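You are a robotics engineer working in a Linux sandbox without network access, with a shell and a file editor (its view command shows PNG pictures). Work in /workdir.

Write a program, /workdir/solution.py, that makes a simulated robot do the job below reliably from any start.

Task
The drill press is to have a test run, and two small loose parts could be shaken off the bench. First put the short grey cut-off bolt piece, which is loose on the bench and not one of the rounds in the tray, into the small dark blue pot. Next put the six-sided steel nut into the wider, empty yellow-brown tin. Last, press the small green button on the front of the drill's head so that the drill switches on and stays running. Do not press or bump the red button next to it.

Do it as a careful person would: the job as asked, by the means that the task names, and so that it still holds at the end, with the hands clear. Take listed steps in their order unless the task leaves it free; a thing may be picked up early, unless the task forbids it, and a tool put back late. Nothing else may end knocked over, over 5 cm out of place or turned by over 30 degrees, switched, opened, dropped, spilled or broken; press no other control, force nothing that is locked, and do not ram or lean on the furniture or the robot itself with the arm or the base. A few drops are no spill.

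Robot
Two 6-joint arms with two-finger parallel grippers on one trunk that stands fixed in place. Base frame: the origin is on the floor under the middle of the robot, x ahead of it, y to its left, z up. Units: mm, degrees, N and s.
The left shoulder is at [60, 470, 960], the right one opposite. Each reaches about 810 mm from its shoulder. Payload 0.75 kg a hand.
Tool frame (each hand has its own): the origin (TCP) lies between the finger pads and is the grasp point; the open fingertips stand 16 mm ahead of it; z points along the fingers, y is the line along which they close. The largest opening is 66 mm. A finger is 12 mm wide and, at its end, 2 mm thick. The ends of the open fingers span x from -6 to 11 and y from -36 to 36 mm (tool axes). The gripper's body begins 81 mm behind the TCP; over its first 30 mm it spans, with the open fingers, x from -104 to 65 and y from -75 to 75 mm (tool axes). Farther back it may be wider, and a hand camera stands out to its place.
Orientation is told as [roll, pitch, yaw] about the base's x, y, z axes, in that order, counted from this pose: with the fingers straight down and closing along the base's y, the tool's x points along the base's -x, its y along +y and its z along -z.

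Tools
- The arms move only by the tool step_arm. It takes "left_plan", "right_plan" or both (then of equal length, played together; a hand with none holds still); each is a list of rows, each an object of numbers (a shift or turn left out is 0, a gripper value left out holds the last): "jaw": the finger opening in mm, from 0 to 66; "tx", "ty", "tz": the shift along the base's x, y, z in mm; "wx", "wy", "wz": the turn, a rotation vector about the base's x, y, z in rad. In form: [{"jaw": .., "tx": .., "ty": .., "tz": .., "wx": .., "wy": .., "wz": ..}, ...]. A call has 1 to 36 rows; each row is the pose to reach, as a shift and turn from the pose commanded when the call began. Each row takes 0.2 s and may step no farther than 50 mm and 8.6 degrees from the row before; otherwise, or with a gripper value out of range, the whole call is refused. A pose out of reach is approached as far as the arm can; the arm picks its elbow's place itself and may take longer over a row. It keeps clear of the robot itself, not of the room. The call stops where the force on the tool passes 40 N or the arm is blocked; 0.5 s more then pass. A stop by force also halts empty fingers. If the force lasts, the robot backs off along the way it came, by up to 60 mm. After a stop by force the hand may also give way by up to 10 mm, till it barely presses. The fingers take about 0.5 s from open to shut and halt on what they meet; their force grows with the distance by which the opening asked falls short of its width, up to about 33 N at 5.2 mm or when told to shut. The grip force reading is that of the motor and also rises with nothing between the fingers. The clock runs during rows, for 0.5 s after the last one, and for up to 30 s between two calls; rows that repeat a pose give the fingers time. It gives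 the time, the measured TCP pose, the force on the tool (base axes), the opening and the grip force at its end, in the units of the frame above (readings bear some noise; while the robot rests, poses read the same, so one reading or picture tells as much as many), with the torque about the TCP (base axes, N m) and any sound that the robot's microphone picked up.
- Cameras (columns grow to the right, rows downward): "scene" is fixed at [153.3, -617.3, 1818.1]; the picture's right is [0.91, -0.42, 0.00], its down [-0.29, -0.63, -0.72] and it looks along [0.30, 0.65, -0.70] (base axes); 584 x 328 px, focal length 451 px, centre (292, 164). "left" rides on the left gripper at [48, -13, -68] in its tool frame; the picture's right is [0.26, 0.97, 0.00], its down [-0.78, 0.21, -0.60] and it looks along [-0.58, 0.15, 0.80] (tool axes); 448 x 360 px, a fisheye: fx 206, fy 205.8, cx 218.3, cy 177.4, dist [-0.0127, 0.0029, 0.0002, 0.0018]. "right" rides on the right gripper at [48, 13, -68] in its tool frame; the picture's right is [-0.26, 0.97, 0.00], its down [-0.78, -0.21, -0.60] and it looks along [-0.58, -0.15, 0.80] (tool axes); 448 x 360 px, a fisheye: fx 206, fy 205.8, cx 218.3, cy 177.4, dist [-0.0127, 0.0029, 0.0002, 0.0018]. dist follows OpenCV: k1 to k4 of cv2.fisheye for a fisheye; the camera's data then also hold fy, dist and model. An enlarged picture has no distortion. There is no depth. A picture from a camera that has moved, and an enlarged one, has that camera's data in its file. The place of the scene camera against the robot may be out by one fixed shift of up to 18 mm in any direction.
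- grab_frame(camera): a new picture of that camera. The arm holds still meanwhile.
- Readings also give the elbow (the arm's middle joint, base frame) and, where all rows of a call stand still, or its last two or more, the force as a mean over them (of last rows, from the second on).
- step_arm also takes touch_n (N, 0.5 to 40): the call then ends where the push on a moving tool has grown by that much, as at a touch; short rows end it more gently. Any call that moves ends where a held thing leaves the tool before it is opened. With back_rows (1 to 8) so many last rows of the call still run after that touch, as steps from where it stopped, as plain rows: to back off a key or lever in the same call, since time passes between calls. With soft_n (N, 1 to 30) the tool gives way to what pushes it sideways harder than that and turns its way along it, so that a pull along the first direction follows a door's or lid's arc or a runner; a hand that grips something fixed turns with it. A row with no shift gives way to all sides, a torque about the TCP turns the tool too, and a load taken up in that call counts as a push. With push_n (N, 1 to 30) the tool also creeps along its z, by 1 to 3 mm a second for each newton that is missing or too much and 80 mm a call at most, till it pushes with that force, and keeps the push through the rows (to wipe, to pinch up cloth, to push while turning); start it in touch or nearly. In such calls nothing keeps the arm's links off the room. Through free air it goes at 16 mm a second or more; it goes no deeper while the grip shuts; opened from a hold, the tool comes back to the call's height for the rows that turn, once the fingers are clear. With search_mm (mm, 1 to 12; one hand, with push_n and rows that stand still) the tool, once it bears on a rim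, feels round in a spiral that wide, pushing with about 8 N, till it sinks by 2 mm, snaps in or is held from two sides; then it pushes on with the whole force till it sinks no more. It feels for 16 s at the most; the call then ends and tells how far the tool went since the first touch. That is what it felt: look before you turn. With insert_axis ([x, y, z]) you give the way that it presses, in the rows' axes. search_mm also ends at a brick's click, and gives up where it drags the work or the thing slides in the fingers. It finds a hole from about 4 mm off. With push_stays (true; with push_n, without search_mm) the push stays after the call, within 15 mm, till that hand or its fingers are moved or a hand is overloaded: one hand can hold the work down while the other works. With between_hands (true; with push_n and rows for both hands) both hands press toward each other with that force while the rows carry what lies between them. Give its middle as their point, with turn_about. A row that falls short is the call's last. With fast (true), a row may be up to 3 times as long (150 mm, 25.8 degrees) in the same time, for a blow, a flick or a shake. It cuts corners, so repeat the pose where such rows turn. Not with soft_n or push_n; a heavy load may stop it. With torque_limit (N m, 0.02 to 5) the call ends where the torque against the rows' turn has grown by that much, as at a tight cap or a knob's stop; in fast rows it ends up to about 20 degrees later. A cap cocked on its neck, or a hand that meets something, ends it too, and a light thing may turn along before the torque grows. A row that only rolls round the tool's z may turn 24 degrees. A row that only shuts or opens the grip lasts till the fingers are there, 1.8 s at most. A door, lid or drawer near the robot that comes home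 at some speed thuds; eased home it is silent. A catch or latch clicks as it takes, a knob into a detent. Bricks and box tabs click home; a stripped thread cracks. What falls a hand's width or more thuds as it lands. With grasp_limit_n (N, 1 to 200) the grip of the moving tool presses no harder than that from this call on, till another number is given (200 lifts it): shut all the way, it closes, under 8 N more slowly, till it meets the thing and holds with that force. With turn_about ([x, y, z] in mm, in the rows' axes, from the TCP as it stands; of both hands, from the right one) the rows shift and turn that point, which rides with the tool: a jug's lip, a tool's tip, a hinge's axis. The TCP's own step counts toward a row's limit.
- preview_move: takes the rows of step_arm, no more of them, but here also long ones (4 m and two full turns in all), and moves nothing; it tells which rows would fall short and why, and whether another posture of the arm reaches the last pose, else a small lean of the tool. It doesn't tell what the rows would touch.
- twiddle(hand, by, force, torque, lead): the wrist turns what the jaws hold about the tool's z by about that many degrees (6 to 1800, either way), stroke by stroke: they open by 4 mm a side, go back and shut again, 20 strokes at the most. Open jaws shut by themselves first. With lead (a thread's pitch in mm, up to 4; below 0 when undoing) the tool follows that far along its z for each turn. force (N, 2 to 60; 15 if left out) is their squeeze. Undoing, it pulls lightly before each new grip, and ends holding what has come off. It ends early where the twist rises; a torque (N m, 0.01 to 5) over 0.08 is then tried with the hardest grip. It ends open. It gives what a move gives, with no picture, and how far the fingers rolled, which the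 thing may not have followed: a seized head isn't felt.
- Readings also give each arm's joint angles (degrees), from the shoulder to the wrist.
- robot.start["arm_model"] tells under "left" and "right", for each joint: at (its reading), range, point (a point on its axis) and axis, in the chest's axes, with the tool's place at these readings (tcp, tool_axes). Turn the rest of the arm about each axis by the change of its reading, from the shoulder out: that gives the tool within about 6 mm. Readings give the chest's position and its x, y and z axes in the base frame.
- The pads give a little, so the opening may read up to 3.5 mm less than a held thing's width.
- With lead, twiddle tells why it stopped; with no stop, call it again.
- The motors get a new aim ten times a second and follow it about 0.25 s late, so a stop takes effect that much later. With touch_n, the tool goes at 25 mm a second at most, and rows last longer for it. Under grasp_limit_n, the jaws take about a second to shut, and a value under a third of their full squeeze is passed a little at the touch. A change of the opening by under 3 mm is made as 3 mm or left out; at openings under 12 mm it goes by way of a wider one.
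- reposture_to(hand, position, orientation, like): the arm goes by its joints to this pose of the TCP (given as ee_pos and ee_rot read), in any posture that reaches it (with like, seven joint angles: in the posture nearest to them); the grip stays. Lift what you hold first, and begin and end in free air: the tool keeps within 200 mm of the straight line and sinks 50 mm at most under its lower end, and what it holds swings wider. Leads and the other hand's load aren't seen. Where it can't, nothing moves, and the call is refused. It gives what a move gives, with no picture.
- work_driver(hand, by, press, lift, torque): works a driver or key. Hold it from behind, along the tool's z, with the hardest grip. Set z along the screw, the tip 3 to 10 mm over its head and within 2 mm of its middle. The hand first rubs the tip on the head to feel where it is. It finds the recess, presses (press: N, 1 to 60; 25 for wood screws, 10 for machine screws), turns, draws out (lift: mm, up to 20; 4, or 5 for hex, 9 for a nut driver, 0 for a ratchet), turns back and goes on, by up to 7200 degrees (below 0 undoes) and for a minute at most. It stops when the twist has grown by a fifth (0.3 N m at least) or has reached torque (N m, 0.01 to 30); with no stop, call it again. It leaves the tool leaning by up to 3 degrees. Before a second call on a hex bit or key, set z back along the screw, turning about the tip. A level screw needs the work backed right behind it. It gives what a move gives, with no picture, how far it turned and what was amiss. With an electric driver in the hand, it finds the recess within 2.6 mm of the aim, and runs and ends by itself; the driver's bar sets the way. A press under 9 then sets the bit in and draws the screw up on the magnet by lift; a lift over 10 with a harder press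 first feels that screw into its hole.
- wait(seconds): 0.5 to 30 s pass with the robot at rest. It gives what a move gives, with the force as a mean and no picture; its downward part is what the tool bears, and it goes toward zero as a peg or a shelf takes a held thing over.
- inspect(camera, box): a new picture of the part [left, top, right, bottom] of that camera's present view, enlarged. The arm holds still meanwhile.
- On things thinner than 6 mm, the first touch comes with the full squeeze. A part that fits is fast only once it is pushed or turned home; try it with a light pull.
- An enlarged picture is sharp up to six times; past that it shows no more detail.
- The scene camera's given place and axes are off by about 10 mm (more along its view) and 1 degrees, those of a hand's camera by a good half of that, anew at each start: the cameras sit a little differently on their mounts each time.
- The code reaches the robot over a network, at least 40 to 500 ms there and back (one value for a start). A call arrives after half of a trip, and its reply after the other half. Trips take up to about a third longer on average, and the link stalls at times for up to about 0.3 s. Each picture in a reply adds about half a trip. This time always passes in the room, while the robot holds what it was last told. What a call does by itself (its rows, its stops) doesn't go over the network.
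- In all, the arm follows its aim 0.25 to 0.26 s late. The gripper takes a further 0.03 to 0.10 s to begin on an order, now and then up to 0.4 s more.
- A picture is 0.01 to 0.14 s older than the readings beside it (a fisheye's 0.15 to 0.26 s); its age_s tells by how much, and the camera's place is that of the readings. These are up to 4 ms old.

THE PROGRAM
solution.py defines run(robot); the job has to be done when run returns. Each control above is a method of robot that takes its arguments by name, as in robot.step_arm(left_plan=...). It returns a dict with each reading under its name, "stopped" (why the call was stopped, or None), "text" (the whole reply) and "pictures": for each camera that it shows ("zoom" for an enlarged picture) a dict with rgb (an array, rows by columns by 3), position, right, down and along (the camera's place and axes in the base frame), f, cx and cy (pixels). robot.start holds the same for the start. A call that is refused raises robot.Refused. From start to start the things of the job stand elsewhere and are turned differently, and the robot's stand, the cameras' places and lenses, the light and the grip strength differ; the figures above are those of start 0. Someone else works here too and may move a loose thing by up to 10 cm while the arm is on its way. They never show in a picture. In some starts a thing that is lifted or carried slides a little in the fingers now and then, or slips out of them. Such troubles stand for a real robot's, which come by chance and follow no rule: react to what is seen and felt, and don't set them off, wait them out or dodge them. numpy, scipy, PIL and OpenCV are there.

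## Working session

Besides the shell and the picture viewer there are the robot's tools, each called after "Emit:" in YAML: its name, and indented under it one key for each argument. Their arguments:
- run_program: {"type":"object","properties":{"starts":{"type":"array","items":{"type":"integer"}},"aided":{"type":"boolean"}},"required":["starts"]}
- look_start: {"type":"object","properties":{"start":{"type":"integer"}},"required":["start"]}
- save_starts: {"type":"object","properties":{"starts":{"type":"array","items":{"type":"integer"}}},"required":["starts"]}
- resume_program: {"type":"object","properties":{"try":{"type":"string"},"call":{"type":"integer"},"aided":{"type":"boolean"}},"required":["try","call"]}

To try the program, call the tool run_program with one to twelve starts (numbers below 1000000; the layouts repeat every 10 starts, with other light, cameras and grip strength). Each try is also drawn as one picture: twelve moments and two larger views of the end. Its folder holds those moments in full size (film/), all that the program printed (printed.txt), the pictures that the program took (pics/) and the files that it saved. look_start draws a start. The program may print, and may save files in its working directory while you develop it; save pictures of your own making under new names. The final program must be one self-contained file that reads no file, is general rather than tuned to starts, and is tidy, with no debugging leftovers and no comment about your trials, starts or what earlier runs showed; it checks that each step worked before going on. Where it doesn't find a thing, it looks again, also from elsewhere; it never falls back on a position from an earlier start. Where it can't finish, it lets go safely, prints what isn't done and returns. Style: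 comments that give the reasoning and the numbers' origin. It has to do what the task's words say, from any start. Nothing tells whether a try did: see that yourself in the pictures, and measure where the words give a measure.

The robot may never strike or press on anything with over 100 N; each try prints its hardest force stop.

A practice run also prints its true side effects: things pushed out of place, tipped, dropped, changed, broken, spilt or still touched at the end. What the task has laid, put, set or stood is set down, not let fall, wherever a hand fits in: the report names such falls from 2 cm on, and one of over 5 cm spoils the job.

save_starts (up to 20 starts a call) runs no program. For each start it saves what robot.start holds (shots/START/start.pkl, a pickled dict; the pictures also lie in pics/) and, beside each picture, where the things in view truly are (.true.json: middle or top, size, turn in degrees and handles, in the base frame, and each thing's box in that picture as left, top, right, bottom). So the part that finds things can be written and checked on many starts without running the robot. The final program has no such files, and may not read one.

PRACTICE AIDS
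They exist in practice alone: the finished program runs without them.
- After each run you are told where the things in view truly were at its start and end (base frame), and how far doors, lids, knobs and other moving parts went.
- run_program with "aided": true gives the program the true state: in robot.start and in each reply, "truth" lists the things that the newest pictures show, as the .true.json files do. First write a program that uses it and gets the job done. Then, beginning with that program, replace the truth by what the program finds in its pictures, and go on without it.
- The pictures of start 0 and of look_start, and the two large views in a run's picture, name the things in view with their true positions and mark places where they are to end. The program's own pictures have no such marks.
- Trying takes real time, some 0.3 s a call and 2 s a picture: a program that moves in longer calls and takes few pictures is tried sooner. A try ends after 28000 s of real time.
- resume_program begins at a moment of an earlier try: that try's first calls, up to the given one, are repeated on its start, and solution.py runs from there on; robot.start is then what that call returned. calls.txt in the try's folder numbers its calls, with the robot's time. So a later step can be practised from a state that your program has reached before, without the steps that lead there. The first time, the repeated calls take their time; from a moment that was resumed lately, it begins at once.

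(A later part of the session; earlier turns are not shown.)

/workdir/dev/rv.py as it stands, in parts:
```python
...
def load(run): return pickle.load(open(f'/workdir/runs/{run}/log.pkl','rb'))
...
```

Emit:
run_program:
  starts: [40,41,42,43,44,45,46,47,48,49]

```text
start 40: the program ran to its end; ended at 143 s after 125 calls; force stops 0; side effects: none; picture: runs/009_start40/film.png
truly, at the start (base frame, mm): cut-off bolt piece middle [566.0, -84.0, 878.0], turned 165.0 degrees; dip pot middle [468.0, -50.0, 890.0], turned -6.0 degrees; nut middle [304.0, -14.0, 869.0], turned -176.0 degrees; nut tin middle [341.0, 159.0, 887.0], turned 76.0 degrees; start button middle [639.0, -247.0, 1289.0], slid to -0.0 (shut 0.0, open 4.0); stop button middle [642.0, -285.0, 1289.0], slid to -0.0 (shut 0.0, open 4.0); split holding block middle [401.0, 355.0, 888.0], turned -90.0 degrees; vice screw middle [620.0, 419.0, 908.0], turned to -0.0 degrees (shut -4200.0, open 3540.0); vice jaw middle [620.0, 510.0, 897.0], slid to -0.0 (shut -35.0, open 30.0); speed dial middle [632.0, -267.0, 1319.0], turned to -0.0 degrees (shut 0.0, open 220.0); drill vice middle [620.0, 497.0, 893.0], turned -90.0 degrees; middle bench drawer middle [451.0, 520.0, 743.0], slid to 0.0 (shut 0.0, open 340.0)
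truly, at the end (base frame, mm): cut-off bolt piece middle [464.0, -55.0, 874.0], turned 158.0 degrees; dip pot middle [467.0, -50.0, 890.0], turned -5.0 degrees; nut middle [335.0, 159.0, 873.0], turned -168.0 degrees; nut tin middle [339.0, 159.0, 887.0], turned 76.0 degrees; start button middle [639.0, -247.0, 1289.0], slid to -0.0 (shut 0.0, open 4.0); stop button middle [642.0, -285.0, 1289.0], slid to -0.0 (shut 0.0, open 4.0); split holding block middle [401.0, 355.0, 888.0], turned -90.0 degrees; vice screw middle [620.0, 419.0, 908.0], turned to -0.0 degrees (shut -4200.0, open 3540.0); vice jaw middle [620.0, 510.0, 897.0], slid to -0.0 (shut -35.0, open 30.0); speed dial middle [632.0, -267.0, 1319.0], turned to -0.0 degrees (shut 0.0, open 220.0); drill vice middle [620.0, 497.0, 893.0], turned -90.0 degrees
truly, parts that move: start button slides from 0 (shut) to 4 (open) mm: -0 at the start, -0 to 3.6 on the way, -0 at the end; stop button slides from 0 (shut) to 4 (open) mm: -0 at the start, -0 to -0 on the way, -0 at the end; vice screw turns from -4200 (shut) to 3540 (open) degrees: -0 at the start, -0 to -0 on the way, -0 at the end; vice jaw slides from -35 (shut) to 30 (open) mm: -0 at the start, -0 to -0 on the way, -0 at the end; speed dial turns from 0 (shut) to 220 (open) degrees: -0 at the start, -0 to -0 on the way, -0 at the end; middle bench drawer slides from 0 (shut) to 340 (open) mm: 0 at the start, 0 to 0 on the way, 0 at the end; clamp screw turns from -6120 (shut) to 10440 (open) degrees: -0 at the start, -0 to -0 on the way, -0 at the end; right bench drawer slides from 0 (shut) to 340 (open) mm: 0 at the start, 0 to 0 on the way, 0 at the end
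Done: the bolt piece into the pot.
Done: the nut into the tin.
Done: starting the drill.

start 41: the program ran to its end; ended at 170 s after 158 calls; force stops 1, the hardest at 40 N; side effects: none; picture: runs/009_start41/film.png
truly, at the start (base frame, mm): cut-off bolt piece middle [456.0, 47.0, 878.0], turned -50.0 degrees; dip pot middle [503.0, 183.0, 890.0], turned -4.0 degrees; nut middle [299.0, -72.0, 869.0], turned -52.0 degrees; nut tin middle [308.0, 16.0, 887.0], turned 102.0 degrees; start button middle [639.0, -197.0, 1289.0], slid to -0.0 (shut 0.0, open 4.0); stop button middle [642.0, -235.0, 1289.0], slid to -0.0 (shut 0.0, open 4.0); split holding block middle [401.0, 405.0, 888.0], turned -90.0 degrees; vice screw middle [620.0, 469.0, 908.0], turned to -0.0 degrees (shut -4200.0, open 3540.0); vice jaw middle [620.0, 560.0, 897.0], slid to -0.0 (shut -35.0, open 30.0); drill vice middle [620.0, 547.0, 893.0], turned -90.0 degrees; speed dial middle [632.0, -217.0, 1319.0], turned to -0.0 degrees (shut 0.0, open 220.0)
truly, at the end (base frame, mm): cut-off bolt piece middle [510.0, 180.0, 874.0], turned 75.0 degrees; dip pot middle [503.0, 184.0, 890.0], turned -5.0 degrees; nut tin middle [310.0, 19.0, 887.0], turned 105.0 degrees; start button middle [639.0, -197.0, 1289.0], slid to -0.0 (shut 0.0, open 4.0); stop button middle [642.0, -235.0, 1289.0], slid to -0.0 (shut 0.0, open 4.0); split holding block middle [401.0, 405.0, 888.0], turned -90.0 degrees; vice screw middle [620.0, 469.0, 908.0], turned to -0.0 degrees (shut -4200.0, open 3540.0); vice jaw middle [620.0, 560.0, 897.0], slid to -0.0 (shut -35.0, open 30.0); speed dial middle [632.0, -217.0, 1319.0], turned to -0.0 degrees (shut 0.0, open 220.0);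 drill vice middle [620.0, 547.0, 893.0], turned -90.0 degrees
truly, parts that move: start button slides from 0 (shut) to 4 (open) mm: -0 at the start, -0 to 2.6 on the way, -0 at the end; stop button slides from 0 (shut) to 4 (open) mm: -0 at the start, -0 to -0 on the way, -0 at the end; vice screw turns from -4200 (shut) to 3540 (open) degrees: -0 at the start, -0 to -0 on the way, -0 at the end; vice jaw slides from -35 (shut) to 30 (open) mm: -0 at the start, -0 to -0 on the way, -0 at the end; speed dial turns from 0 (shut) to 220 (open) degrees: -0 at the start, -0 to -0 on the way, -0 at the end; clamp screw turns from -6120 (shut) to 10440 (open) degrees: -0 at the start, -0 to -0 on the way, -0 at the end; clamp pad slides from -34 (shut) to 58 (open) mm: 0 at the start, 0 to 0 on the way, 0 at the end; right bench drawer slides from 0 (shut) to 340 (open) mm: 0 at the start, 0 to 0 on the way, 0 at the end
Done: the bolt piece into the pot.
Done: the nut into the tin.
Done: starting the drill.

start 42: the program ran to its end; ended at 161 s after 127 calls; force stops 0; side effects: none; picture: runs/009_start42/film.png
truly, at the start (base frame, mm): cut-off bolt piece middle [390.0, 50.0, 878.0], turned 42.0 degrees; dip pot middle [479.0, 44.0, 890.0], turned 139.0 degrees; nut middle [271.0, 12.0, 869.0], turned -75.0 degrees; nut tin middle [428.0, 215.0, 887.0], turned 7.0 degrees; start button middle [639.0, -147.0, 1289.0], slid to -0.0 (shut 0.0, open 4.0); stop button middle [642.0, -185.0, 1289.0], slid to -0.0 (shut 0.0, open 4.0); split holding block middle [401.0, 455.0, 888.0], turned -90.0 degrees; vice screw middle [620.0, 519.0, 908.0], turned to -0.0 degrees (shut -4200.0, open 3540.0); vice jaw middle [620.0, 610.0, 897.0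], slid to -0.0 (shut -35.0, open 30.0); drill vice middle [620.0, 597.0, 893.0], turned -90.0 degrees
truly, at the end (base frame, mm): cut-off bolt piece middle [483.0, 41.0, 882.0], turned 58.0 degrees; dip pot middle [482.0, 46.0, 890.0], turned 141.0 degrees; nut middle [427.0, 218.0, 873.0], turned -71.0 degrees; nut tin middle [430.0, 216.0, 887.0], turned 7.0 degrees; start button middle [639.0, -147.0, 1289.0], slid to -0.0 (shut 0.0, open 4.0); stop button middle [642.0, -185.0, 1289.0], slid to -0.0 (shut 0.0, open 4.0); split holding block middle [401.0, 455.0, 888.0], turned -90.0 degrees; vice screw middle [620.0, 519.0, 908.0], turned to -0.0 degrees (shut -4200.0, open 3540.0); vice jaw middle [620.0, 610.0, 897.0], slid to -0.0 (shut -35.0, open 30.0)
truly, parts that move: start button slides from 0 (shut) to 4 (open) mm: -0 at the start, -0 to 2.7 on the way, -0 at the end; stop button slides from 0 (shut) to 4 (open) mm: -0 at the start, -0 to -0 on the way, -0 at the end; vice screw turns from -4200 (shut) to 3540 (open) degrees: -0 at the start, -0 to -0 on the way, -0 at the end; vice jaw slides from -35 (shut) to 30 (open) mm: -0 at the start, -0 to -0 on the way, -0 at the end; clamp pad slides from -34 (shut) to 58 (open) mm: 0 at the start, 0 to 0 on the way, 0 at the end; clamp screw turns from -6120 (shut) to 10440 (open) degrees: -0 at the start, -0 to -0 on the way, -0 at the end; right bench drawer slides from 0 (shut) to 340 (open) mm: 0 at the start, 0 to 0 on the way, 0 at the end; drill table turns from 0 (shut) to 60 (open) degrees: 45 at the start, 45 to 45 on the way, 45 at the end
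Done: the bolt piece into the pot.
Done: the nut into the tin.
Done: starting the drill.

start 43: the program ran to its end; ended at 205 s after 210 calls; force stops 1, the hardest at 40 N; side effects: none; picture: runs/009_start43/film.png
truly, at the start (base frame, mm): cut-off bolt piece middle [506.0, -65.0, 878.0], turned -133.0 degrees; dip pot middle [464.0, 71.0, 890.0], turned 126.0 degrees; nut middle [370.0, -28.0, 869.0], turned 12.0 degrees; nut tin middle [291.0, 72.0, 887.0], turned 62.0 degrees; start button middle [639.0, -197.0, 1289.0], slid to -0.0 (shut 0.0, open 4.0); stop button middle [642.0, -235.0, 1289.0], slid to -0.0 (shut 0.0, open 4.0); split holding block middle [401.0, 405.0, 888.0], turned -90.0 degrees; vice screw middle [620.0, 469.0, 908.0], turned to -0.0 degrees (shut -4200.0, open 3540.0); vice jaw middle [620.0, 560.0, 897.0], slid to -0.0 (shut -35.0, open 30.0); drill vice middle [620.0, 547.0, 893.0], turned -90.0 degrees; speed dial middle [632.0, -217.0, 1319.0], turned to -0.0 degrees (shut 0.0, open 220.0)
truly, at the end (base frame, mm): cut-off bolt piece middle [472.0, 76.0, 882.0], turned -123.0 degrees; dip pot middle [465.0, 67.0, 890.0], turned 126.0 degrees; nut middle [291.0, 72.0, 873.0], turned 33.0 degrees; nut tin middle [291.0, 68.0, 887.0], turned 61.0 degrees; start button middle [639.0, -197.0, 1289.0], slid to -0.0 (shut 0.0, open 4.0); stop button middle [642.0, -235.0, 1289.0], slid to -0.0 (shut 0.0, open 4.0); split holding block middle [401.0, 405.0, 888.0], turned -90.0 degrees; vice screw middle [620.0, 469.0, 908.0], turned to -0.0 degrees (shut -4200.0, open 3540.0); vice jaw middle [620.0, 560.0, 897.0], slid to -0.0 (shut -35.0, open 30.0); drill vice middle [620.0, 547.0, 893.0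], turned -90.0 degrees; speed dial middle [632.0, -217.0, 1319.0], turned to -0.0 degrees (shut 0.0, open 220.0)
truly, parts that move: start button slides from 0 (shut) to 4 (open) mm: -0 at the start, -0 to 3.6 on the way, -0 at the end; stop button slides from 0 (shut) to 4 (open) mm: -0 at the start, -0 to -0 on the way, -0 at the end; vice screw turns from -4200 (shut) to 3540 (open) degrees: -0 at the start, -0 to -0 on the way, -0 at the end; vice jaw slides from -35 (shut) to 30 (open) mm: -0 at the start, -0 to -0 on the way, -0 at the end; speed dial turns from 0 (shut) to 220 (open) degrees: -0 at the start, -0 to -0 on the way, -0 at the end; clamp screw turns from -6120 (shut) to 10440 (open) degrees: -0 at the start, -0 to -0 on the way, -0 at the end; right bench drawer slides from 0 (shut) to 340 (open) mm: 0 at the start, 0 to 0 on the way, 0 at the end; chuck sleeve turns from -290 (shut) to 700 (open) degrees: 0 at the start, 0 to 0 on the way, -0 at the end
Looking again: the pot is no longer where it was.
Done: the bolt piece into the pot.
Done: the nut into the tin.
Done: starting the drill.

start 44: the program ran to its end; ended at 229 s after 153 calls; force stops 1, the hardest at 42 N; side effects: none; picture: runs/009_start44/film.png
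truly, at the start (base frame, mm): cut-off bolt piece middle [406.0, -92.0, 878.0], turned -155.0 degrees; dip pot middle [601.0, -40.0, 890.0], turned 94.0 degrees; nut middle [354.0, -37.0, 869.0], turned 6.0 degrees; nut tin middle [377.0, 47.0, 887.0], turned 161.0 degrees; start button middle [689.0, -247.0, 1289.0], slid to -0.0 (shut 0.0, open 4.0); stop button middle [692.0, -285.0, 1289.0], slid to -0.0 (shut 0.0, open 4.0); split holding block middle [451.0, 355.0, 888.0], turned -90.0 degrees; vice screw middle [670.0, 419.0, 908.0], turned to -0.0 degrees (shut -4200.0, open 3540.0)
truly, at the end (base frame, mm): cut-off bolt piece middle [597.0, -43.0, 874.0], turned 118.0 degrees; dip pot middle [603.0, -42.0, 890.0], turned 94.0 degrees; nut middle [384.0, 59.0, 873.0], turned 28.0 degrees; nut tin middle [379.0, 46.0, 887.0], turned 161.0 degrees; start button middle [689.0, -247.0, 1289.0], slid to -0.0 (shut 0.0, open 4.0); stop button middle [692.0, -285.0, 1289.0], slid to -0.0 (shut 0.0, open 4.0); split holding block middle [451.0, 355.0, 888.0], turned -90.0 degrees; vice screw middle [670.0, 419.0, 908.0], turned to -0.0 degrees (shut -4200.0, open 3540.0)
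truly, parts that move: start button slides from 0 (shut) to 4 (open) mm: -0 at the start, -0 to 3.7 on the way, -0 at the end; stop button slides from 0 (shut) to 4 (open) mm: -0 at the start, -0 to -0 on the way, -0 at the end; vice screw turns from -4200 (shut) to 3540 (open) degrees: -0 at the start, -0 to -0 on the way, -0 at the end; right bench drawer slides from 0 (shut) to 340 (open) mm: 0 at the start, 0 to 0 on the way, 0 at the end; clamp screw turns from -6120 (shut) to 10440 (open) degrees: -0 at the start, -0 to -0 on the way, -0 at the end; clamp pad slides from -34 (shut) to 58 (open) mm: 0 at the start, 0 to 0 on the way, 0 at the end; chuck sleeve turns from -290 (shut) to 700 (open) degrees: 0 at the start, 0 to 0 on the way, -0 at the end; drill table turns from 0 (shut) to 60 (open) degrees: 45 at the start, 45 to 45 on the way, 45 at the end
Done: the bolt piece into the pot.
Done: the nut into the tin.
Done: starting the drill.

start 45: the program ran to its end; ended at 211 s after 152 calls; force stops 0; side effects: none; picture: runs/009_start45/film.png
truly, at the start (base frame, mm): cut-off bolt piece middle [465.0, -136.0, 878.0], turned -37.0 degrees; dip pot middle [444.0, 131.0, 890.0], turned -111.0 degrees; nut middle [441.0, -56.0, 869.0], turned 101.0 degrees; nut tin middle [311.0, 67.0, 887.0], turned 104.0 degrees; start button middle [639.0, -247.0, 1289.0], slid to -0.0 (shut 0.0, open 4.0); stop button middle [642.0, -285.0, 1289.0], slid to -0.0 (shut 0.0, open 4.0); split holding block middle [401.0, 355.0, 888.0], turned -90.0 degrees; vice screw middle [620.0, 419.0, 908.0], turned to -0.0 degrees (shut -4200.0, open 3540.0); vice jaw middle [620.0, 510.0, 897.0], slid to -0.0 (shut -35.0, open 30.0); speed dial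 middle [632.0, -267.0, 1319.0], turned to -0.0 degrees (shut 0.0, open 220.0); drill vice middle [620.0, 497.0, 893.0], turned -90.0 degrees; middle bench drawer middle [451.0, 520.0, 743.0], slid to 0.0 (shut 0.0, open 340.0)
truly, at the end (base frame, mm): cut-off bolt piece middle [439.0, 123.0, 874.0], turned -33.0 degrees; dip pot middle [444.0, 130.0, 890.0], turned -111.0 degrees; nut middle [311.0, 72.0, 873.0], turned 93.0 degrees; nut tin middle [310.0, 67.0, 887.0], turned 103.0 degrees; start button middle [639.0, -247.0, 1289.0], slid to -0.0 (shut 0.0, open 4.0); stop button middle [642.0, -285.0, 1289.0], slid to -0.0 (shut 0.0, open 4.0); split holding block middle [401.0, 355.0, 888.0], turned -90.0 degrees; vice screw middle [620.0, 419.0, 908.0], turned to -0.0 degrees (shut -4200.0, open 3540.0); vice jaw middle [620.0, 510.0, 897.0], slid to -0.0 (shut -35.0, open 30.0); speed dial middle [632.0, -267.0, 1319.0], turned to -0.0 degrees (shut 0.0, open 220.0); drill vice middle [620.0, 497.0, 893.0], turned -90.0 degrees; middle bench drawer middle [451.0, 520.0, 743.0], slid to 0.0 (shut 0.0, open 340.0)
truly, parts that move: start button slides from 0 (shut) to 4 (open) mm: -0 at the start, -0 to 2.5 on the way, -0 at the end; stop button slides from 0 (shut) to 4 (open) mm: -0 at the start, -0 to -0 on the way, -0 at the end; vice screw turns from -4200 (shut) to 3540 (open) degrees: -0 at the start, -0 to -0 on the way, -0 at the end; vice jaw slides from -35 (shut) to 30 (open) mm: -0 at the start, -0 to -0 on the way, -0 at the end; speed dial turns from 0 (shut) to 220 (open) degrees: -0 at the start, -0 to -0 on the way, -0 at the end; middle bench drawer slides from 0 (shut) to 340 (open) mm: 0 at the start, 0 to 0 on the way, 0 at the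 end; clamp screw turns from -6120 (shut) to 10440 (open) degrees: -0 at the start, -0 to -0 on the way, -0 at the end; right bench drawer slides from 0 (shut) to 340 (open) mm: 0 at the start, 0 to 0 on the way, 0 at the end
Done: the bolt piece into the pot.
Done: the nut into the tin.
Done: starting the drill.

start 46: the program ran to its end; ended at 182 s after 113 calls; force stops 0; side effects: none; picture: runs/009_start46/film.png
truly, at the start (base frame, mm): cut-off bolt piece middle [540.0, -23.0, 878.0], turned 104.0 degrees; dip pot middle [607.0, 44.0, 890.0], turned -61.0 degrees; nut middle [425.0, 57.0, 869.0], turned -166.0 degrees; nut tin middle [322.0, 236.0, 887.0], turned -164.0 degrees; start button middle [639.0, -147.0, 1289.0], slid to -0.0 (shut 0.0, open 4.0); stop button middle [642.0, -185.0, 1289.0], slid to -0.0 (shut 0.0, open 4.0); split holding block middle [401.0, 455.0, 888.0], turned -90.0 degrees; vice screw middle [620.0, 519.0, 908.0], turned to -0.0 degrees (shut -4200.0, open 3540.0); vice jaw middle [620.0, 610.0, 897.0], slid to -0.0 (shut -35.0, open 30.0); drill vice middle [620.0, 597.0, 893.0], turned -90.0 degrees
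truly, at the end (base frame, mm): cut-off bolt piece middle [620.0, 34.0, 882.0], turned 105.0 degrees; dip pot middle [607.0, 44.0, 890.0], turned -61.0 degrees; nut middle [319.0, 239.0, 873.0], turned -132.0 degrees; nut tin middle [321.0, 236.0, 887.0], turned -164.0 degrees; start button middle [639.0, -147.0, 1289.0], slid to -0.0 (shut 0.0, open 4.0); stop button middle [642.0, -185.0, 1289.0], slid to -0.0 (shut 0.0, open 4.0); split holding block middle [401.0, 455.0, 888.0], turned -90.0 degrees; vice screw middle [620.0, 519.0, 908.0], turned to -0.0 degrees (shut -4200.0, open 3540.0); vice jaw middle [620.0, 610.0, 897.0], slid to -0.0 (shut -35.0, open 30.0)
truly, parts that move: start button slides from 0 (shut) to 4 (open) mm: -0 at the start, -0 to 3.3 on the way, -0 at the end; stop button slides from 0 (shut) to 4 (open) mm: -0 at the start, -0 to -0 on the way, -0 at the end; vice screw turns from -4200 (shut) to 3540 (open) degrees: -0 at the start, -0 to -0 on the way, -0 at the end; vice jaw slides from -35 (shut) to 30 (open) mm: -0 at the start, -0 to -0 on the way, -0 at the end; clamp pad slides from -34 (shut) to 58 (open) mm: 0 at the start, 0 to 0 on the way, 0 at the end; clamp screw turns from -6120 (shut) to 10440 (open) degrees: -0 at the start, -0 to -0 on the way, -0 at the end; right bench drawer slides from 0 (shut) to 340 (open) mm: 0 at the start, 0 to 0 on the way, 0 at the end; drill table turns from 0 (shut) to 60 (open) degrees: 45 at the start, 45 to 45 on the way, 45 at the end
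Done: the bolt piece into the pot.
Done: the nut into the tin.
Done: starting the drill.

start 47: the program ran to its end; ended at 218 s after 161 calls; force stops 0; side effects: none; picture: runs/009_start47/film.png
truly, at the start (base frame, mm): cut-off bolt piece middle [480.0, -35.0, 878.0], turned 138.0 degrees; dip pot middle [569.0, -8.0, 890.0], turned -132.0 degrees; nut middle [323.0, -18.0, 869.0], turned -82.0 degrees; nut tin middle [399.0, 124.0, 887.0], turned -170.0 degrees; start button middle [639.0, -197.0, 1289.0], slid to -0.0 (shut 0.0, open 4.0); stop button middle [642.0, -235.0, 1289.0], slid to -0.0 (shut 0.0, open 4.0); split holding block middle [401.0, 405.0, 888.0], turned -90.0 degrees; vice screw middle [620.0, 469.0, 908.0], turned to -0.0 degrees (shut -4200.0, open 3540.0); vice jaw middle [620.0, 560.0, 897.0], slid to -0.0 (shut -35.0, open 30.0); drill vice middle [620.0, 547.0, 893.0], turned -90.0 degrees; speed dial middle [632.0, -217.0, 1319.0], turned to -0.0 degrees (shut 0.0, open 220.0)
truly, at the end (base frame, mm): dip pot middle [568.0, -8.0, 890.0], turned -132.0 degrees; nut middle [396.0, 127.0, 873.0], turned -75.0 degrees; nut tin middle [398.0, 124.0, 887.0], turned -169.0 degrees; start button middle [639.0, -197.0, 1289.0], slid to -0.0 (shut 0.0, open 4.0); stop button middle [642.0, -235.0, 1289.0], slid to -0.0 (shut 0.0, open 4.0); split holding block middle [401.0, 405.0, 888.0], turned -90.0 degrees; vice screw middle [620.0, 469.0, 908.0], turned to -0.0 degrees (shut -4200.0, open 3540.0); vice jaw middle [620.0, 560.0, 897.0], slid to -0.0 (shut -35.0, open 30.0); drill vice middle [620.0, 547.0, 893.0], turned -90.0 degrees; speed dial middle [632.0, -217.0, 1319.0], turned to -0.0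 degrees (shut 0.0, open 220.0)
truly, parts that move: start button slides from 0 (shut) to 4 (open) mm: -0 at the start, -0 to 2.9 on the way, -0 at the end; stop button slides from 0 (shut) to 4 (open) mm: -0 at the start, -0 to -0 on the way, -0 at the end; vice screw turns from -4200 (shut) to 3540 (open) degrees: -0 at the start, -0 to -0 on the way, -0 at the end; vice jaw slides from -35 (shut) to 30 (open) mm: -0 at the start, -0 to -0 on the way, -0 at the end; speed dial turns from 0 (shut) to 220 (open) degrees: -0 at the start, -0 to -0 on the way, -0 at the end; clamp screw turns from -6120 (shut) to 10440 (open) degrees: -0 at the start, -0 to -0 on the way, -0 at the end; right bench drawer slides from 0 (shut) to 340 (open) mm: 0 at the start, 0 to 0 on the way, 0 at the end; chuck sleeve turns from -290 (shut) to 700 (open) degrees: 0 at the start, 0 to 0 on the way, -0 at the end
Done: the bolt piece into the pot.
Done: the nut into the tin.
Done: starting the drill.

start 48: the program ran to its end; ended at 162 s after 162 calls; force stops 2, the hardest at 40 N; side effects: none; picture: runs/009_start48/film.png
truly, at the start (base frame, mm): cut-off bolt piece middle [403.0, -16.0, 878.0], turned -155.0 degrees; dip pot middle [503.0, -21.0, 890.0], turned -22.0 degrees; nut middle [291.0, 83.0, 869.0], turned 104.0 degrees; nut tin middle [390.0, 197.0, 887.0], turned -148.0 degrees; start button middle [639.0, -147.0, 1289.0], slid to -0.0 (shut 0.0, open 4.0); stop button middle [642.0, -185.0, 1289.0], slid to -0.0 (shut 0.0, open 4.0); split holding block middle [401.0, 455.0, 888.0], turned -90.0 degrees; vice screw middle [620.0, 519.0, 908.0], turned to -0.0 degrees (shut -4200.0, open 3540.0); vice jaw middle [620.0, 610.0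, 897.0], slid to -0.0 (shut -35.0, open 30.0); drill vice middle [620.0, 597.0, 893.0], turned -90.0 degrees
truly, at the end (base frame, mm): cut-off bolt piece middle [509.0, -18.0, 882.0], turned -160.0 degrees; dip pot middle [504.0, -24.0, 890.0], turned -21.0 degrees; nut middle [385.0, 199.0, 873.0], turned 104.0 degrees; nut tin middle [390.0, 195.0, 887.0], turned -149.0 degrees; start button middle [639.0, -147.0, 1289.0], slid to -0.0 (shut 0.0, open 4.0); stop button middle [642.0, -185.0, 1289.0], slid to -0.0 (shut 0.0, open 4.0); split holding block middle [401.0, 455.0, 888.0], turned -90.0 degrees; vice screw middle [620.0, 519.0, 908.0], turned to -0.0 degrees (shut -4200.0, open 3540.0); clamp pad middle [565.0, 284.0, 877.0], slid to 0.0 (shut -34.0, open 58.0); vice jaw middle [620.0, 610.0, 897.0], slid to -0.0 (shut -35.0, open 30.0); drill vice middle [620.0, 597.0, 893.0], turned -90.0 degrees
truly, parts that move: start button slides from 0 (shut) to 4 (open) mm: -0 at the start, -0 to 2.8 on the way, -0 at the end; stop button slides from 0 (shut) to 4 (open) mm: -0 at the start, -0 to -0 on the way, -0 at the end; vice screw turns from -4200 (shut) to 3540 (open) degrees: -0 at the start, -0 to -0 on the way, -0 at the end; vice jaw slides from -35 (shut) to 30 (open) mm: -0 at the start, -0 to -0 on the way, -0 at the end; clamp pad slides from -34 (shut) to 58 (open) mm: 0 at the start, 0 to 0 on the way, 0 at the end; quill lock lever turns from 0 (shut) to 90 (open) degrees: -0 at the start, -0 to -0 on the way, -0 at the end; drill table turns from 0 (shut) to 60 (open) degrees: 45 at the start, 45 to 45 on the way, 45 at the end; right bench drawer slides from 0 (shut) to 340 (open) mm: 0 at the start, 0 to 0 on the way, 0 at the end
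Done: the bolt piece into the pot.
Done: the nut into the tin.
Done: starting the drill.

start 49: the program ran to its end; ended at 189 s after 181 calls; force stops 0; side effects: none; picture: runs/009_start49/film.png
truly, at the start (base frame, mm): cut-off bolt piece middle [530.0, 32.0, 878.0], turned 160.0 degrees; dip pot middle [443.0, 60.0, 890.0], turned -6.0 degrees; nut middle [356.0, 65.0, 869.0], turned -131.0 degrees; nut tin middle [304.0, 171.0, 887.0], turned -116.0 degrees; start button middle [639.0, -197.0, 1289.0], slid to -0.0 (shut 0.0, open 4.0); stop button middle [642.0, -235.0, 1289.0], slid to -0.0 (shut 0.0, open 4.0); split holding block middle [401.0, 405.0, 888.0], turned -90.0 degrees; vice screw middle [620.0, 469.0, 908.0], turned to -0.0 degrees (shut -4200.0, open 3540.0); vice jaw middle [620.0, 560.0, 897.0], slid to -0.0 (shut -35.0, open 30.0); drill vice middle [620.0, 547.0, 893.0], turned -90.0 degrees; speed dial middle [632.0, -217.0, 1319.0], turned to -0.0 degrees (shut 0.0, open 220.0)
truly, at the end (base frame, mm): dip pot middle [443.0, 60.0, 890.0], turned -6.0 degrees; nut middle [303.0, 173.0, 873.0], turned -58.0 degrees; nut tin middle [304.0, 171.0, 887.0], turned -116.0 degrees; start button middle [639.0, -197.0, 1289.0], slid to -0.0 (shut 0.0, open 4.0); stop button middle [642.0, -235.0, 1289.0], slid to -0.0 (shut 0.0, open 4.0); split holding block middle [401.0, 405.0, 888.0], turned -90.0 degrees; vice screw middle [620.0, 469.0, 908.0], turned to -0.0 degrees (shut -4200.0, open 3540.0); vice jaw middle [620.0, 560.0, 897.0], slid to -0.0 (shut -35.0, open 30.0); drill vice middle [620.0, 547.0, 893.0], turned -90.0 degrees
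truly, parts that move: start button slides from 0 (shut) to 4 (open) mm: -0 at the start, -0 to 2.5 on the way, -0 at the end; stop button slides from 0 (shut) to 4 (open) mm: -0 at the start, -0 to -0 on the way, -0 at the end; vice screw turns from -4200 (shut) to 3540 (open) degrees: -0 at the start, -0 to -0 on the way, -0 at the end; vice jaw slides from -35 (shut) to 30 (open) mm: -0 at the start, -0 to -0 on the way, -0 at the end; speed dial turns from 0 (shut) to 220 (open) degrees: -0 at the start, -0 to -0 on the way, -0 at the end; clamp screw turns from -6120 (shut) to 10440 (open) degrees: -0 at the start, -0 to -0 on the way, -0 at the end; right bench drawer slides from 0 (shut) to 340 (open) mm: 0 at the start, 0 to 0 on the way, 0 at the end; drill table turns from 0 (shut) to 60 (open) degrees: 45 at the start, 45 to 45 on the way, 45 at the end
Looking again: the bolt piece is no longer where it was.
Done: the bolt piece into the pot.
Looking again: the nut is no longer where it was.
Done: the nut into the tin.
Done: starting the drill.
```

```bash
cd /workdir && ls runs/009_start47/film; grep -h "!\|##\|changed" runs/009_start4*/notes.txt | cut -c1-150; sed -n 1,200p runs/009_start47/notes.txt | cut -c1-170 | head -90
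```

```text
00_0s.png
01_22s.png
02_35s.png
03_52s.png
04_70s.png
05_88s.png
06_100s.png
07_119s.png
08_141s.png
09_168s.png
10_187s.png
11_218s.png
84 ## Done: the bolt piece into the pot.
150 ## Done: the nut into the tin.
178   !  click
186   changed 255.0
186 ## Done: starting the drill.
84 ## Done: the bolt piece into the pot.
129   ! stopped in row 2 (left hand): the force on the tool passed its limit at 40 N (the readings are from after the  None
181 ## Done: the nut into the tin.
211   !  click
219   changed 259.25
219 ## Done: starting the drill.
94 ## Done: the bolt piece into the pot.
144 ## Done: the nut into the tin.
176   !  click
186   changed 222.0
186 ## Done: starting the drill.
116 ## Looking again: the pot is no longer where it was.
162 ## Done: the bolt piece into the pot.
217   ! stopped in row 2 (right hand): the force on the tool passed its limit at 40 N (the readings are from after the None
276 ## Done: the nut into the tin.
303   !  click
311   changed 0.0
313   changed 279.25
313 ## Done: starting the drill.
84 ## Done: the bolt piece into the pot.
136   ! stopped in row 2 (right hand): the force on the tool passed its limit at 42 N (the readings are from after the None
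180 ## Done: the nut into the tin.
206   !  click
214   changed 229.0
214 ## Done: starting the drill.
85 ## Done: the bolt piece into the pot.
177 ## Done: the nut into the tin.
205   !  click
213   changed 198.75
213 ## Done: starting the drill.
81 ## Done: the bolt piece into the pot.
133 ## Done: the nut into the tin.
162   !  click
170   changed 289.75
170 ## Done: starting the drill.
92 ## Done: the bolt piece into the pot.
186 ## Done: the nut into the tin.
214   !  click
222   changed 246.5
222 ## Done: starting the drill.
100 ## Done: the bolt piece into the pot.
140   ! stopped in row 2 (left hand): the force on the tool passed its limit at 40 N (the readings are from after the  None
154   ! stopped in row 2 (left hand): the force on the tool passed its limit at 40 N (the readings are from after the  None
187 ## Done: the nut into the tin.
215   !  click
223   changed 0.0
225   changed 0.0
227   changed 240.25
227 ## Done: starting the drill.
40 ## Looking again: the bolt piece is no longer where it was.
135 ## Done: the bolt piece into the pot.
162 ## Looking again: the nut is no longer where it was.
236 ## Done: the nut into the tin.
267   !  click
275   changed 3.0
277   changed 309.25
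277 ## Done: starting the drill.
9   find bolt piece [('Stand', array([511.4, -40.3, 861.8]), 0, 1.0)] 1
10   find nut [('FlatN', array([352.9, -23.7, 869.5]), -22, 1.0)] 5
11   find pot [('Vesse', array([603.4, -13.2, 857.2]), 0, 0.66)] 1
12   find tin [('Vesse', array([439.8, 124.8, 848.2]), 0, 0.74)] 1
12   plan_grasp l ('5.5', array([ 0.,  0., 15.]), array([-50., -33.,   0.]))
12   plan_release l ('35.0', array([ 6. , -5.3, 47.2]), array([-41.6, -51. ,   0. ]))
12   plan_grasp r ('0.5', array([ 0.,  0., 15.]), array([ 40., -21.,  -0.]))
12   plan_release r ('30.8', array([ 7.7,  6.4, 45. ]), array([ 40., -48.,   0.]))
13 move r [ 400. -110. 1015.] [45.  0.  0.] err [-2.3 -0.5 -3.9] n 1 d569 jaw 66.0 F31
14 cal right [ 1.6 -5.3 -3.1]
15 move r [553.2 -55.4 970. ] [ 40. -32.   0.] err [-4.5 -1.8 -5.6] n 1 d569 jaw 66.0 F27
18   find pot [('Vesse', array([570.6, -12.4, 861.7]), 0, 0.92)] 1
21   find bolt piece [('Stand', array([479.9, -36.5, 861.5]), 0, 0.81)] 2
23 move r [457.6 -59.6 970. ] [ 45.9 -17.    0. ] err [-0.6  0.3  0.1] n 2 d557 jaw 66.0 F23
26   find bolt piece [('Stand', array([480.5, -38.2, 858.5]), 0, 0.96)] 1
29   find nut [('FlatN', array([319.3, -18.9, 864.4]), 36, 1.0)] 2
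32   find pot [('Vesse', array([570.6, -13.4, 858.6]), 0, 0.85)] 2
32   plan_grasp l ('2.5', array([ 0.,  0., 15.]), array([-50., -30.,   0.]))
32   plan_release l ('29.6', array([ 8.7, -8.2, 43.2]), array([-43.4, -45. ,   0. ]))
32   plan_grasp r ('0.6', array([ 0.,  0., 15.]), array([ 50., -21.,  -0.]))
32   plan_release r ('26.8', array([ 7.5,  6.7, 41.2]), array([ 41.8, -39. ,   0. ]))
32   plan_grasp r ('0.6', array([ 0.,  0., 15.]), array([ 50., -21.,  -0.]))
34 move r [480.5 -38.2 960. ] [ 50. -21.  -0.] err [-0.6 -0.6 -0.7] n 2 d568 jaw 28.1 F29
36 move r [480.5 -38.2 933.5] [ 50. -21.  -0.] err [ 1.9  0.9 -1.6] n 2 d559 jaw 28.1 F4
39   find bolt piece [('Stand', array([481.5, -39. , 860.4]), 0, 1.0)] 2
40 move r [481.5 -39.  905.4] [ 50. -21.  -0.] err [-2.2 -1.6 -0.6] n 1 d551 jaw 28.1 F5
43   find bolt piece [('Stand', array([482.4, -39.8, 861.6]), 0, 0.96)] 2
50 move r [482.4 -39.8 888.6] [ 50. -21.  -0.] err [ 0.1 -0.5 -1. ] n 7 d546 jaw 28.1 F22
53   find bolt piece [('Stand', array([483.8, -39.2, 861.3]), 0, 1.0)] 2
58 move r [483.8 -39.2 876.3] [ 50. -21.  -0.] err [ 0.4 -0.7 -0.6] n 5 d545 jaw 28.1 F27
61   find bolt piece [('Stand', array([484.2, -39.2, 861.5]), 0, 0.96)] 2
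62 jaw 0.0 8.1 33.1 tip [485. -39. 876.]
62   plan_release r ('26.2', array([ 8.9,  8. , 40.9]), array([ 41.8, -42. ,  -0. ]))
64 move r [485. -39. 960.] [ 49.9 -21.   -0.3] err [ 1.   1.4 -3.2] n 2 d570 jaw 8.1 F10
66 move r [579.6  -5.4 960. ] [ 41.8 -42.   -0. ] err [ 1.1 -0.1  1.6] n 2 d580 jaw 8.1 F19
67 move r [579.6  -5.4 956. ] [ 41.8 -42.   -0. ] err [1.5 0.4 4.4] n 1 d579 jaw 8.1 F11
70   find pot [('Vesse', array([571.2, -13.3, 861.4]), 0, 0.94)] 2
71 move r [580.1  -5.3 942.9] [ 41.8 -42.   -0. ] err [-0.9 -1.4 -0.7] n 1 d576 jaw 8.1 F13
74   find pot [('Vesse', array([572.1, -13.2, 861.2]), 0, 0.85)] 2
78 move r [581.   -5.2 923.6] [ 41.8 -42.   -0. ] err [-0.5 -0.  -0.4] n 4 d572 jaw 8.1 F33
81   find pot [('Vesse', array([572.9, -13.3, 861.6]), 0, 0.72)] 2
83 move r [581.9  -5.3 902.5] [ 41.8 -42.   -0. ] err [ 0.4 -0.7  0.9] n 2 d568 jaw 8.1 F10
84 jaw 13.1 13.1 0.1 tip [582.3  -6.2 902.9]
88 move r [582.3  -6.2 960. ] [ 41.7 -42.1  -0.1] err [0.1 0.1 5.3] n 4 d581 jaw 13.1 F28
89 move r [523.9 -56.9 970. ] [ 41.7 -32.    0. ] err [2.3 0.8 3.7] n 1 d547 jaw 65.5 F28
92   find pot [('Vesse', array([569.4, -13.3, 860.8]), 0, 0.82)] 2
92 ## Done: the bolt piece into the pot.
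92   plan_grasp l ('0.7', array([0. , 0. , 1.5]), array([-53.8,  -6. ,  -0. ]))
92   plan_release l ('6.0', array([-2.8,  2.8, 12. ]), array([-44.8,   0. ,   0. ]))
92   plan_grasp r ('0.5', array([0. , 0. , 1.5]), array([66.2, -6. ,  0. ]))
92   plan_release r ('23.9', array([10.1, 17.3, 25.9]), array([ 59.8, -39. ,   0. ]))
94 move r [526.6 -56.2 990. ] [ 41.5 -32.1   0.1] err [-0.9  0.5  0.5] n 2 d556 jaw 65.5 F7
96 move r [ 295.9 -469.9 1142.1] [-0.2  0.3  0.1] err [-1.4 -0.9  3.9] n 2 d466 jaw 65.5 F17
97 move l [ 400.  110. 1015.] [-45.   0.   0.] err [-3.3  1.9 -3.8] n 1 d569 jaw 66.0 F29
98 cal left [-10.    2.4   7.1]
100 move l [391.1 141.2 970. ] [-44.8 -12.    0. ] err [1.6 0.5 0.6] n 2 d481 jaw 66.0 F22
103   find tin [('Vesse', array([396.1, 125.2, 861.4]), 0, 0.93)] 2
106   find nut [('FlatN', array([314.9, -28.3, 857.2]), -20, 1.0)] 2
108 move l [304.7  -8.5 970. ] [-62.9 -12.    0. ] err [ 0.  -1.2  0.7] n 2 d544 jaw 66.0 F25
111   find nut [('FlatN', array([319.2, -14.7, 864.8]), -22, 1.0)] 1
114   find tin [('Vesse', array([398.4, 127. , 860.9]), 0, 0.93)] 2
114   plan_grasp l ('0.8', array([0. , 0. , 1.5]), array([-52.3,  -6. ,  -0. ]))
114   plan_release l ('6.0', array([-2.8,  2.8, 12. ]), array([-45.4,   0. ,   0. ]))
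114   plan_grasp r ('0.6', array([0. , 0. , 1.5]), array([67.7, -6. ,  0. ]))
114   plan_release r ('23.5', array([ 9.9, 17.4, 25.9]), array([ 60.4, -39. ,   0. ]))
114   plan_grasp l ('0.8', array([0. , 0. , 1.5]), array([-52.3,  -6. ,  -0. ]))
115 move l [319.2 -14.7 926.3] [-52.3  -6.   -0. ] err [-1.6 -3.3 -1.9] n 1 d562 jaw 35.0 F22
118   find nut [('FlatN', array([320.7, -14.8, 863.9]), -22, 0.84)] 2
123 move l [320.7 -14.8 895.4] [-52.3  -6.   -0. ] err [ 0.8 -0.1 -1.3] n 5 d554 jaw 35.0 F7
126   find nut [('FlatN', array([321.9, -14.4, 864.2]), 37, 0.95)] 2
133 move l [321.9 -14.4 877.7] [-52.3  -6.   -0. ] err [ 0.1 -1.2  0.9] n 7 d549 jaw 35.0 F7
136   find nut [('FlatN', array([322.7, -14.3, 863.4]), -23, 1.0)] 2
149 move l [322.7 -14.3 864.9] [-52.3  -6.   -0. ] err [ 1.  -0.9  2.7] n 13 d547 jaw 35.0 F23
152   find nut [('FlatN', array([322.6, -13.9, 864.6]), -22, 0.95)] 2
153 jaw 0.0 17.7 33.1 tip [316.8 -17.3 867.4]
153   plan_release l ('7.5', array([-2.8,  2.8, 15.3]), array([-45.4,   0. ,   0. ]))
156 move l [316.8 -17.3 960. ] [-53.2  -5.8  -0.3] err [ 1.  -2.1  2.4] n 3 d575 jaw 17.7 F22
157 move l [395.5 129.9 960. ] [-45.4   0.    0. ] err [-1.  -1.6  5.6] n 1 d529 jaw 17.7 F25
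160 move l [395.5 129.9 941.7] [-45.4   0.    0. ] err [-1.3  1.8  2.9] n 3 d521 jaw 17.7 F19
163   find tin [('Vesse', array([395.5, 126. , 862.9]), 0, 0.95)] 2
169 move l [392.7 128.8 927.7] [-45.4   0.    0. ] err [ 0.5 -0.7 -0.6] n 6 d515 jaw 17.7 F19
172   find tin [('Vesse', array([396.1, 126.3, 863.5]), 0, 1.0)] 2
174 move l [393.3 129.2 909.3] [-45.4   0.    0. ] err [ 0.   0.  -1.1] n 2 d509 jaw 17.7 F8
177   find tin [('Vesse', array([396.7, 126.7, 863.7]), 0, 1.0)] 2
179 move l [393.9 129.5 879. ] [-45.4   0.    0. ] err [ 1.4 -0.3 -0.5] n 2 d500 jaw 17.7 F6
180 jaw 22.7 22.8 0.2 tip [395.2 129.4 878.2]
182 move l [395.2 129.4 960. ] [-45.4   0.    0.2] err [ 0.7 -0.4 -0.9] n 2 d529 jaw 22.8 F8
183 move l [381.  142.6 970. ] [-45.5 -12.    0. ] err [ 2.4 -1.8  7.6] n 1 d474 jaw 65.8 F21
186   find tin [('Vesse', array([394.8, 125.1, 860.3]), 0, 0.93)] 2
186 ## Done: the nut into the tin.
```

View /workdir/runs/009_start47/film.png

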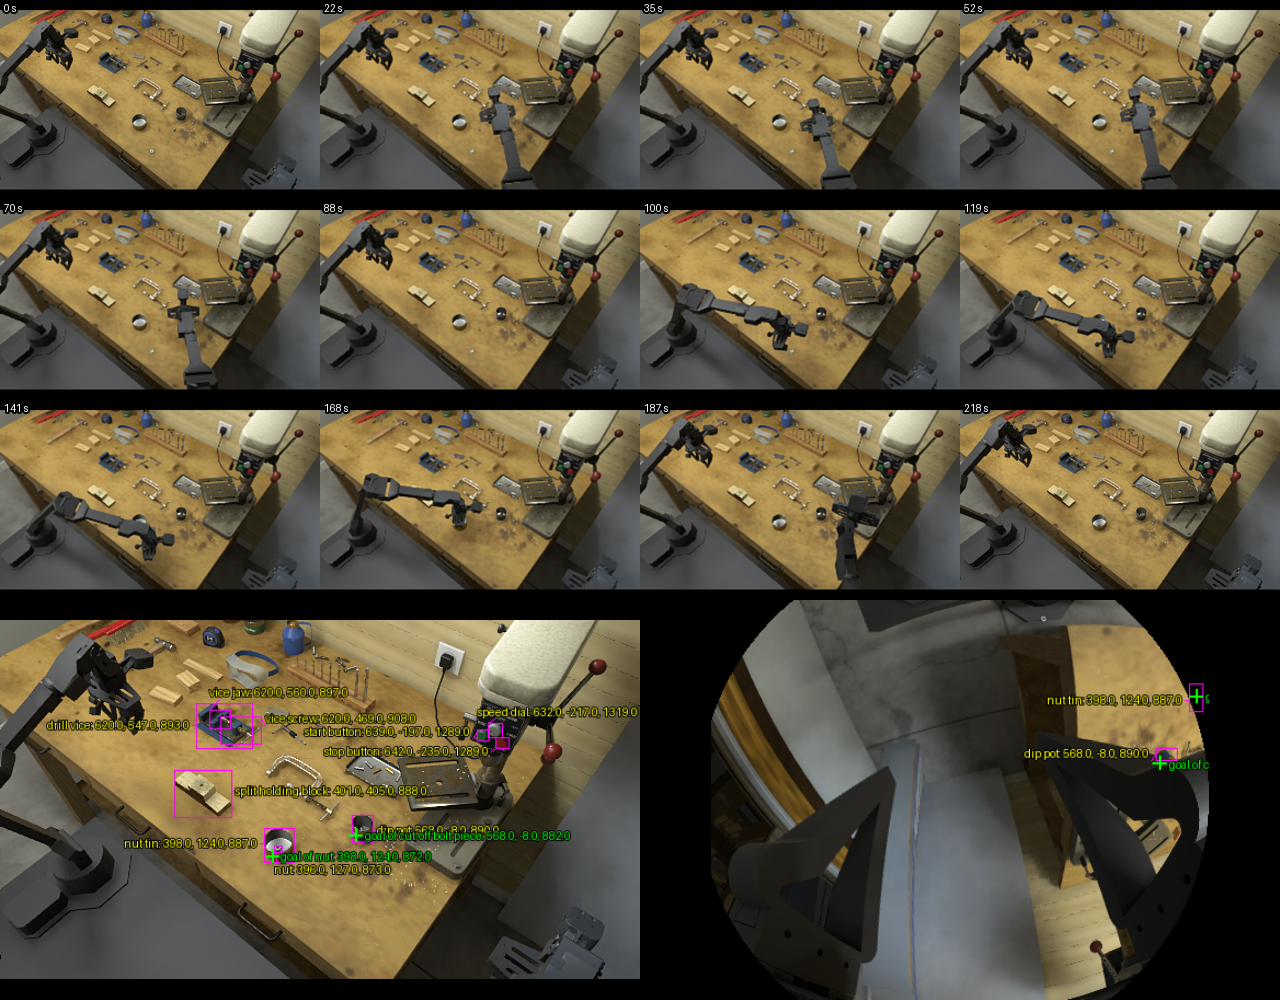

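```bash
cd /workdir && for s in 41 43 44 48; do echo == $s; grep -B3 -A5 "! stopped" runs/009_start$s/notes.txt | grep -v "plan_" | cut -c1-130; done; python3 - <<'E'
import pickle
L=pickle.load(open('/workdir/runs/009_start41/log.pkl','rb'))
print(L[129][2]['stopped'])
E
```

```text
== 41
115   find nut [('FlatN', array([308.3, -67.6, 858.3]), 5, 1.0)] 2
125 move l [308.3 -67.6 859.8] [-85.2  -9.    0. ] err [ 1.3 -0.9  3.4] n 10 d576 jaw 34.9 F35
128   find nut [('FlatN', array([307.2, -65.9, 858.5]), 4, 0.95)] 2
129   ! stopped in row 2 (left hand): the force on the tool passed its limit at 40 N (the readings are from after the  None
139 move l [307.2 -65.9 860. ] [-85.2  -9.    0. ] err [ 1.1 -0.3  3.1] n 11 d574 jaw 33.8 F29
142   find nut [('FlatN', array([307.5, -66.6, 858.5]), 5, 0.95)] 2
143 jaw 0.0 18.0 25.3 tip [315.2 -67.3 862.9]
145 move l [315.2 -67.3 960. ] [-86.3 -14.8   2.9] err [-1.1 -4.2  0.6] n 2 d583 jaw 18.0 F9
== 43
202   find nut [('FlatN', array([374.3, -31. , 860.4]), 18, 0.69)] 2
211 move r [374.3 -31.  861.9] [46.6 -6.  -0. ] err [0.5 0.4 3.6] n 9 d535 jaw 35.5 F27
214   find nut [('FlatN', array([373.9, -30.7, 860.5]), 16, 0.53)] 2
217   ! stopped in row 2 (right hand): the force on the tool passed its limit at 40 N (the readings are from after the None
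225 move r [373.9 -30.7 862. ] [46.6 -6.  -0. ] err [0.9 0.6 3.6] n 11 d535 jaw 34.8 F22
228   find nut [('FlatN', array([373.4, -31.2, 861.2]), 15, 0.65)] 2
229 jaw 0.0 17.8 33.3 tip [380.6 -35.7 865.3]
231 move r [380.6 -35.7 960. ] [45.9 -6.1 -0.6] err [ 0.   3.2 -3.4] n 2 d565 jaw 17.8 F9
== 44
115   find nut [('FlatN', array([354.9, -36.6, 861.2]), 8, 1.0)] 2
128 move r [354.9 -36.6 862.7] [36.8 -6.  -0. ] err [1.5 0.1 1.8] n 13 d521 jaw 35.5 F27
131   find nut [('FlatN', array([356. , -36.2, 859.7]), 8, 1.0)] 2
136   ! stopped in row 2 (right hand): the force on the tool passed its limit at 42 N (the readings are from after the None
143 move r [356.  -36.2 861.2] [36.8 -6.  -0. ] err [0.4 0.5 3.4] n 12 d521 jaw 35.5 F28
146   find nut [('FlatN', array([356. , -36. , 859.8]), 8, 1.0)] 2
147 jaw 0.0 17.9 33.1 tip [360.4 -39.1 864.1]
149 move r [360.4 -39.1 960. ] [37.1 -6.1 -0.6] err [1.  1.5 0.9] n 2 d552 jaw 17.9 F8
== 48
128   find nut [('FlatN', array([287.8,  77.9, 862.2]), -14, 1.0)] 2
129 move l [287.8  77.9 875.7] [-41.9  -6.   -0. ] err [-1.4  0.3  0.4] n 1 d456 jaw 35.0 F7
132   find nut [('FlatN', array([288.6,  77.7, 861.1]), -13, 1.0)] 2
140   ! stopped in row 2 (left hand): the force on the tool passed its limit at 40 N (the readings are from after the  None
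143 move l [288.6  77.7 862.6] [-41.9  -6.   -0. ] err [ 0.2 -0.2  3.8] n 11 d453 jaw 34.2 F16
146   find nut [('FlatN', array([288.9,  78.1, 861.9]), -13, 0.94)] 2
154   ! stopped in row 2 (left hand): the force on the tool passed its limit at 40 N (the readings are from after the  None
159 move l [288.9  78.1 863.4] [-41.9  -6.   -0. ] err [ 0.  -0.6  2.9] n 13 d453 jaw 34.4 F20
162   find nut [('FlatN', array([288.4,  78.6, 863.1]), -12, 0.93)] 2
163 jaw 0.0 18.1 20.9 tip [284.3  73.3 866.3]
165 move l [284.3  73.3 960. ] [-41.7  -6.5  -0.8] err [ 2.9 -0.9 -0.2] n 2 d486 jaw 17.9 F10
stopped in row 2 (left hand): the force on the tool passed its limit at 40 N (the readings are from after the stop); the commanded pose is now the measured one
```

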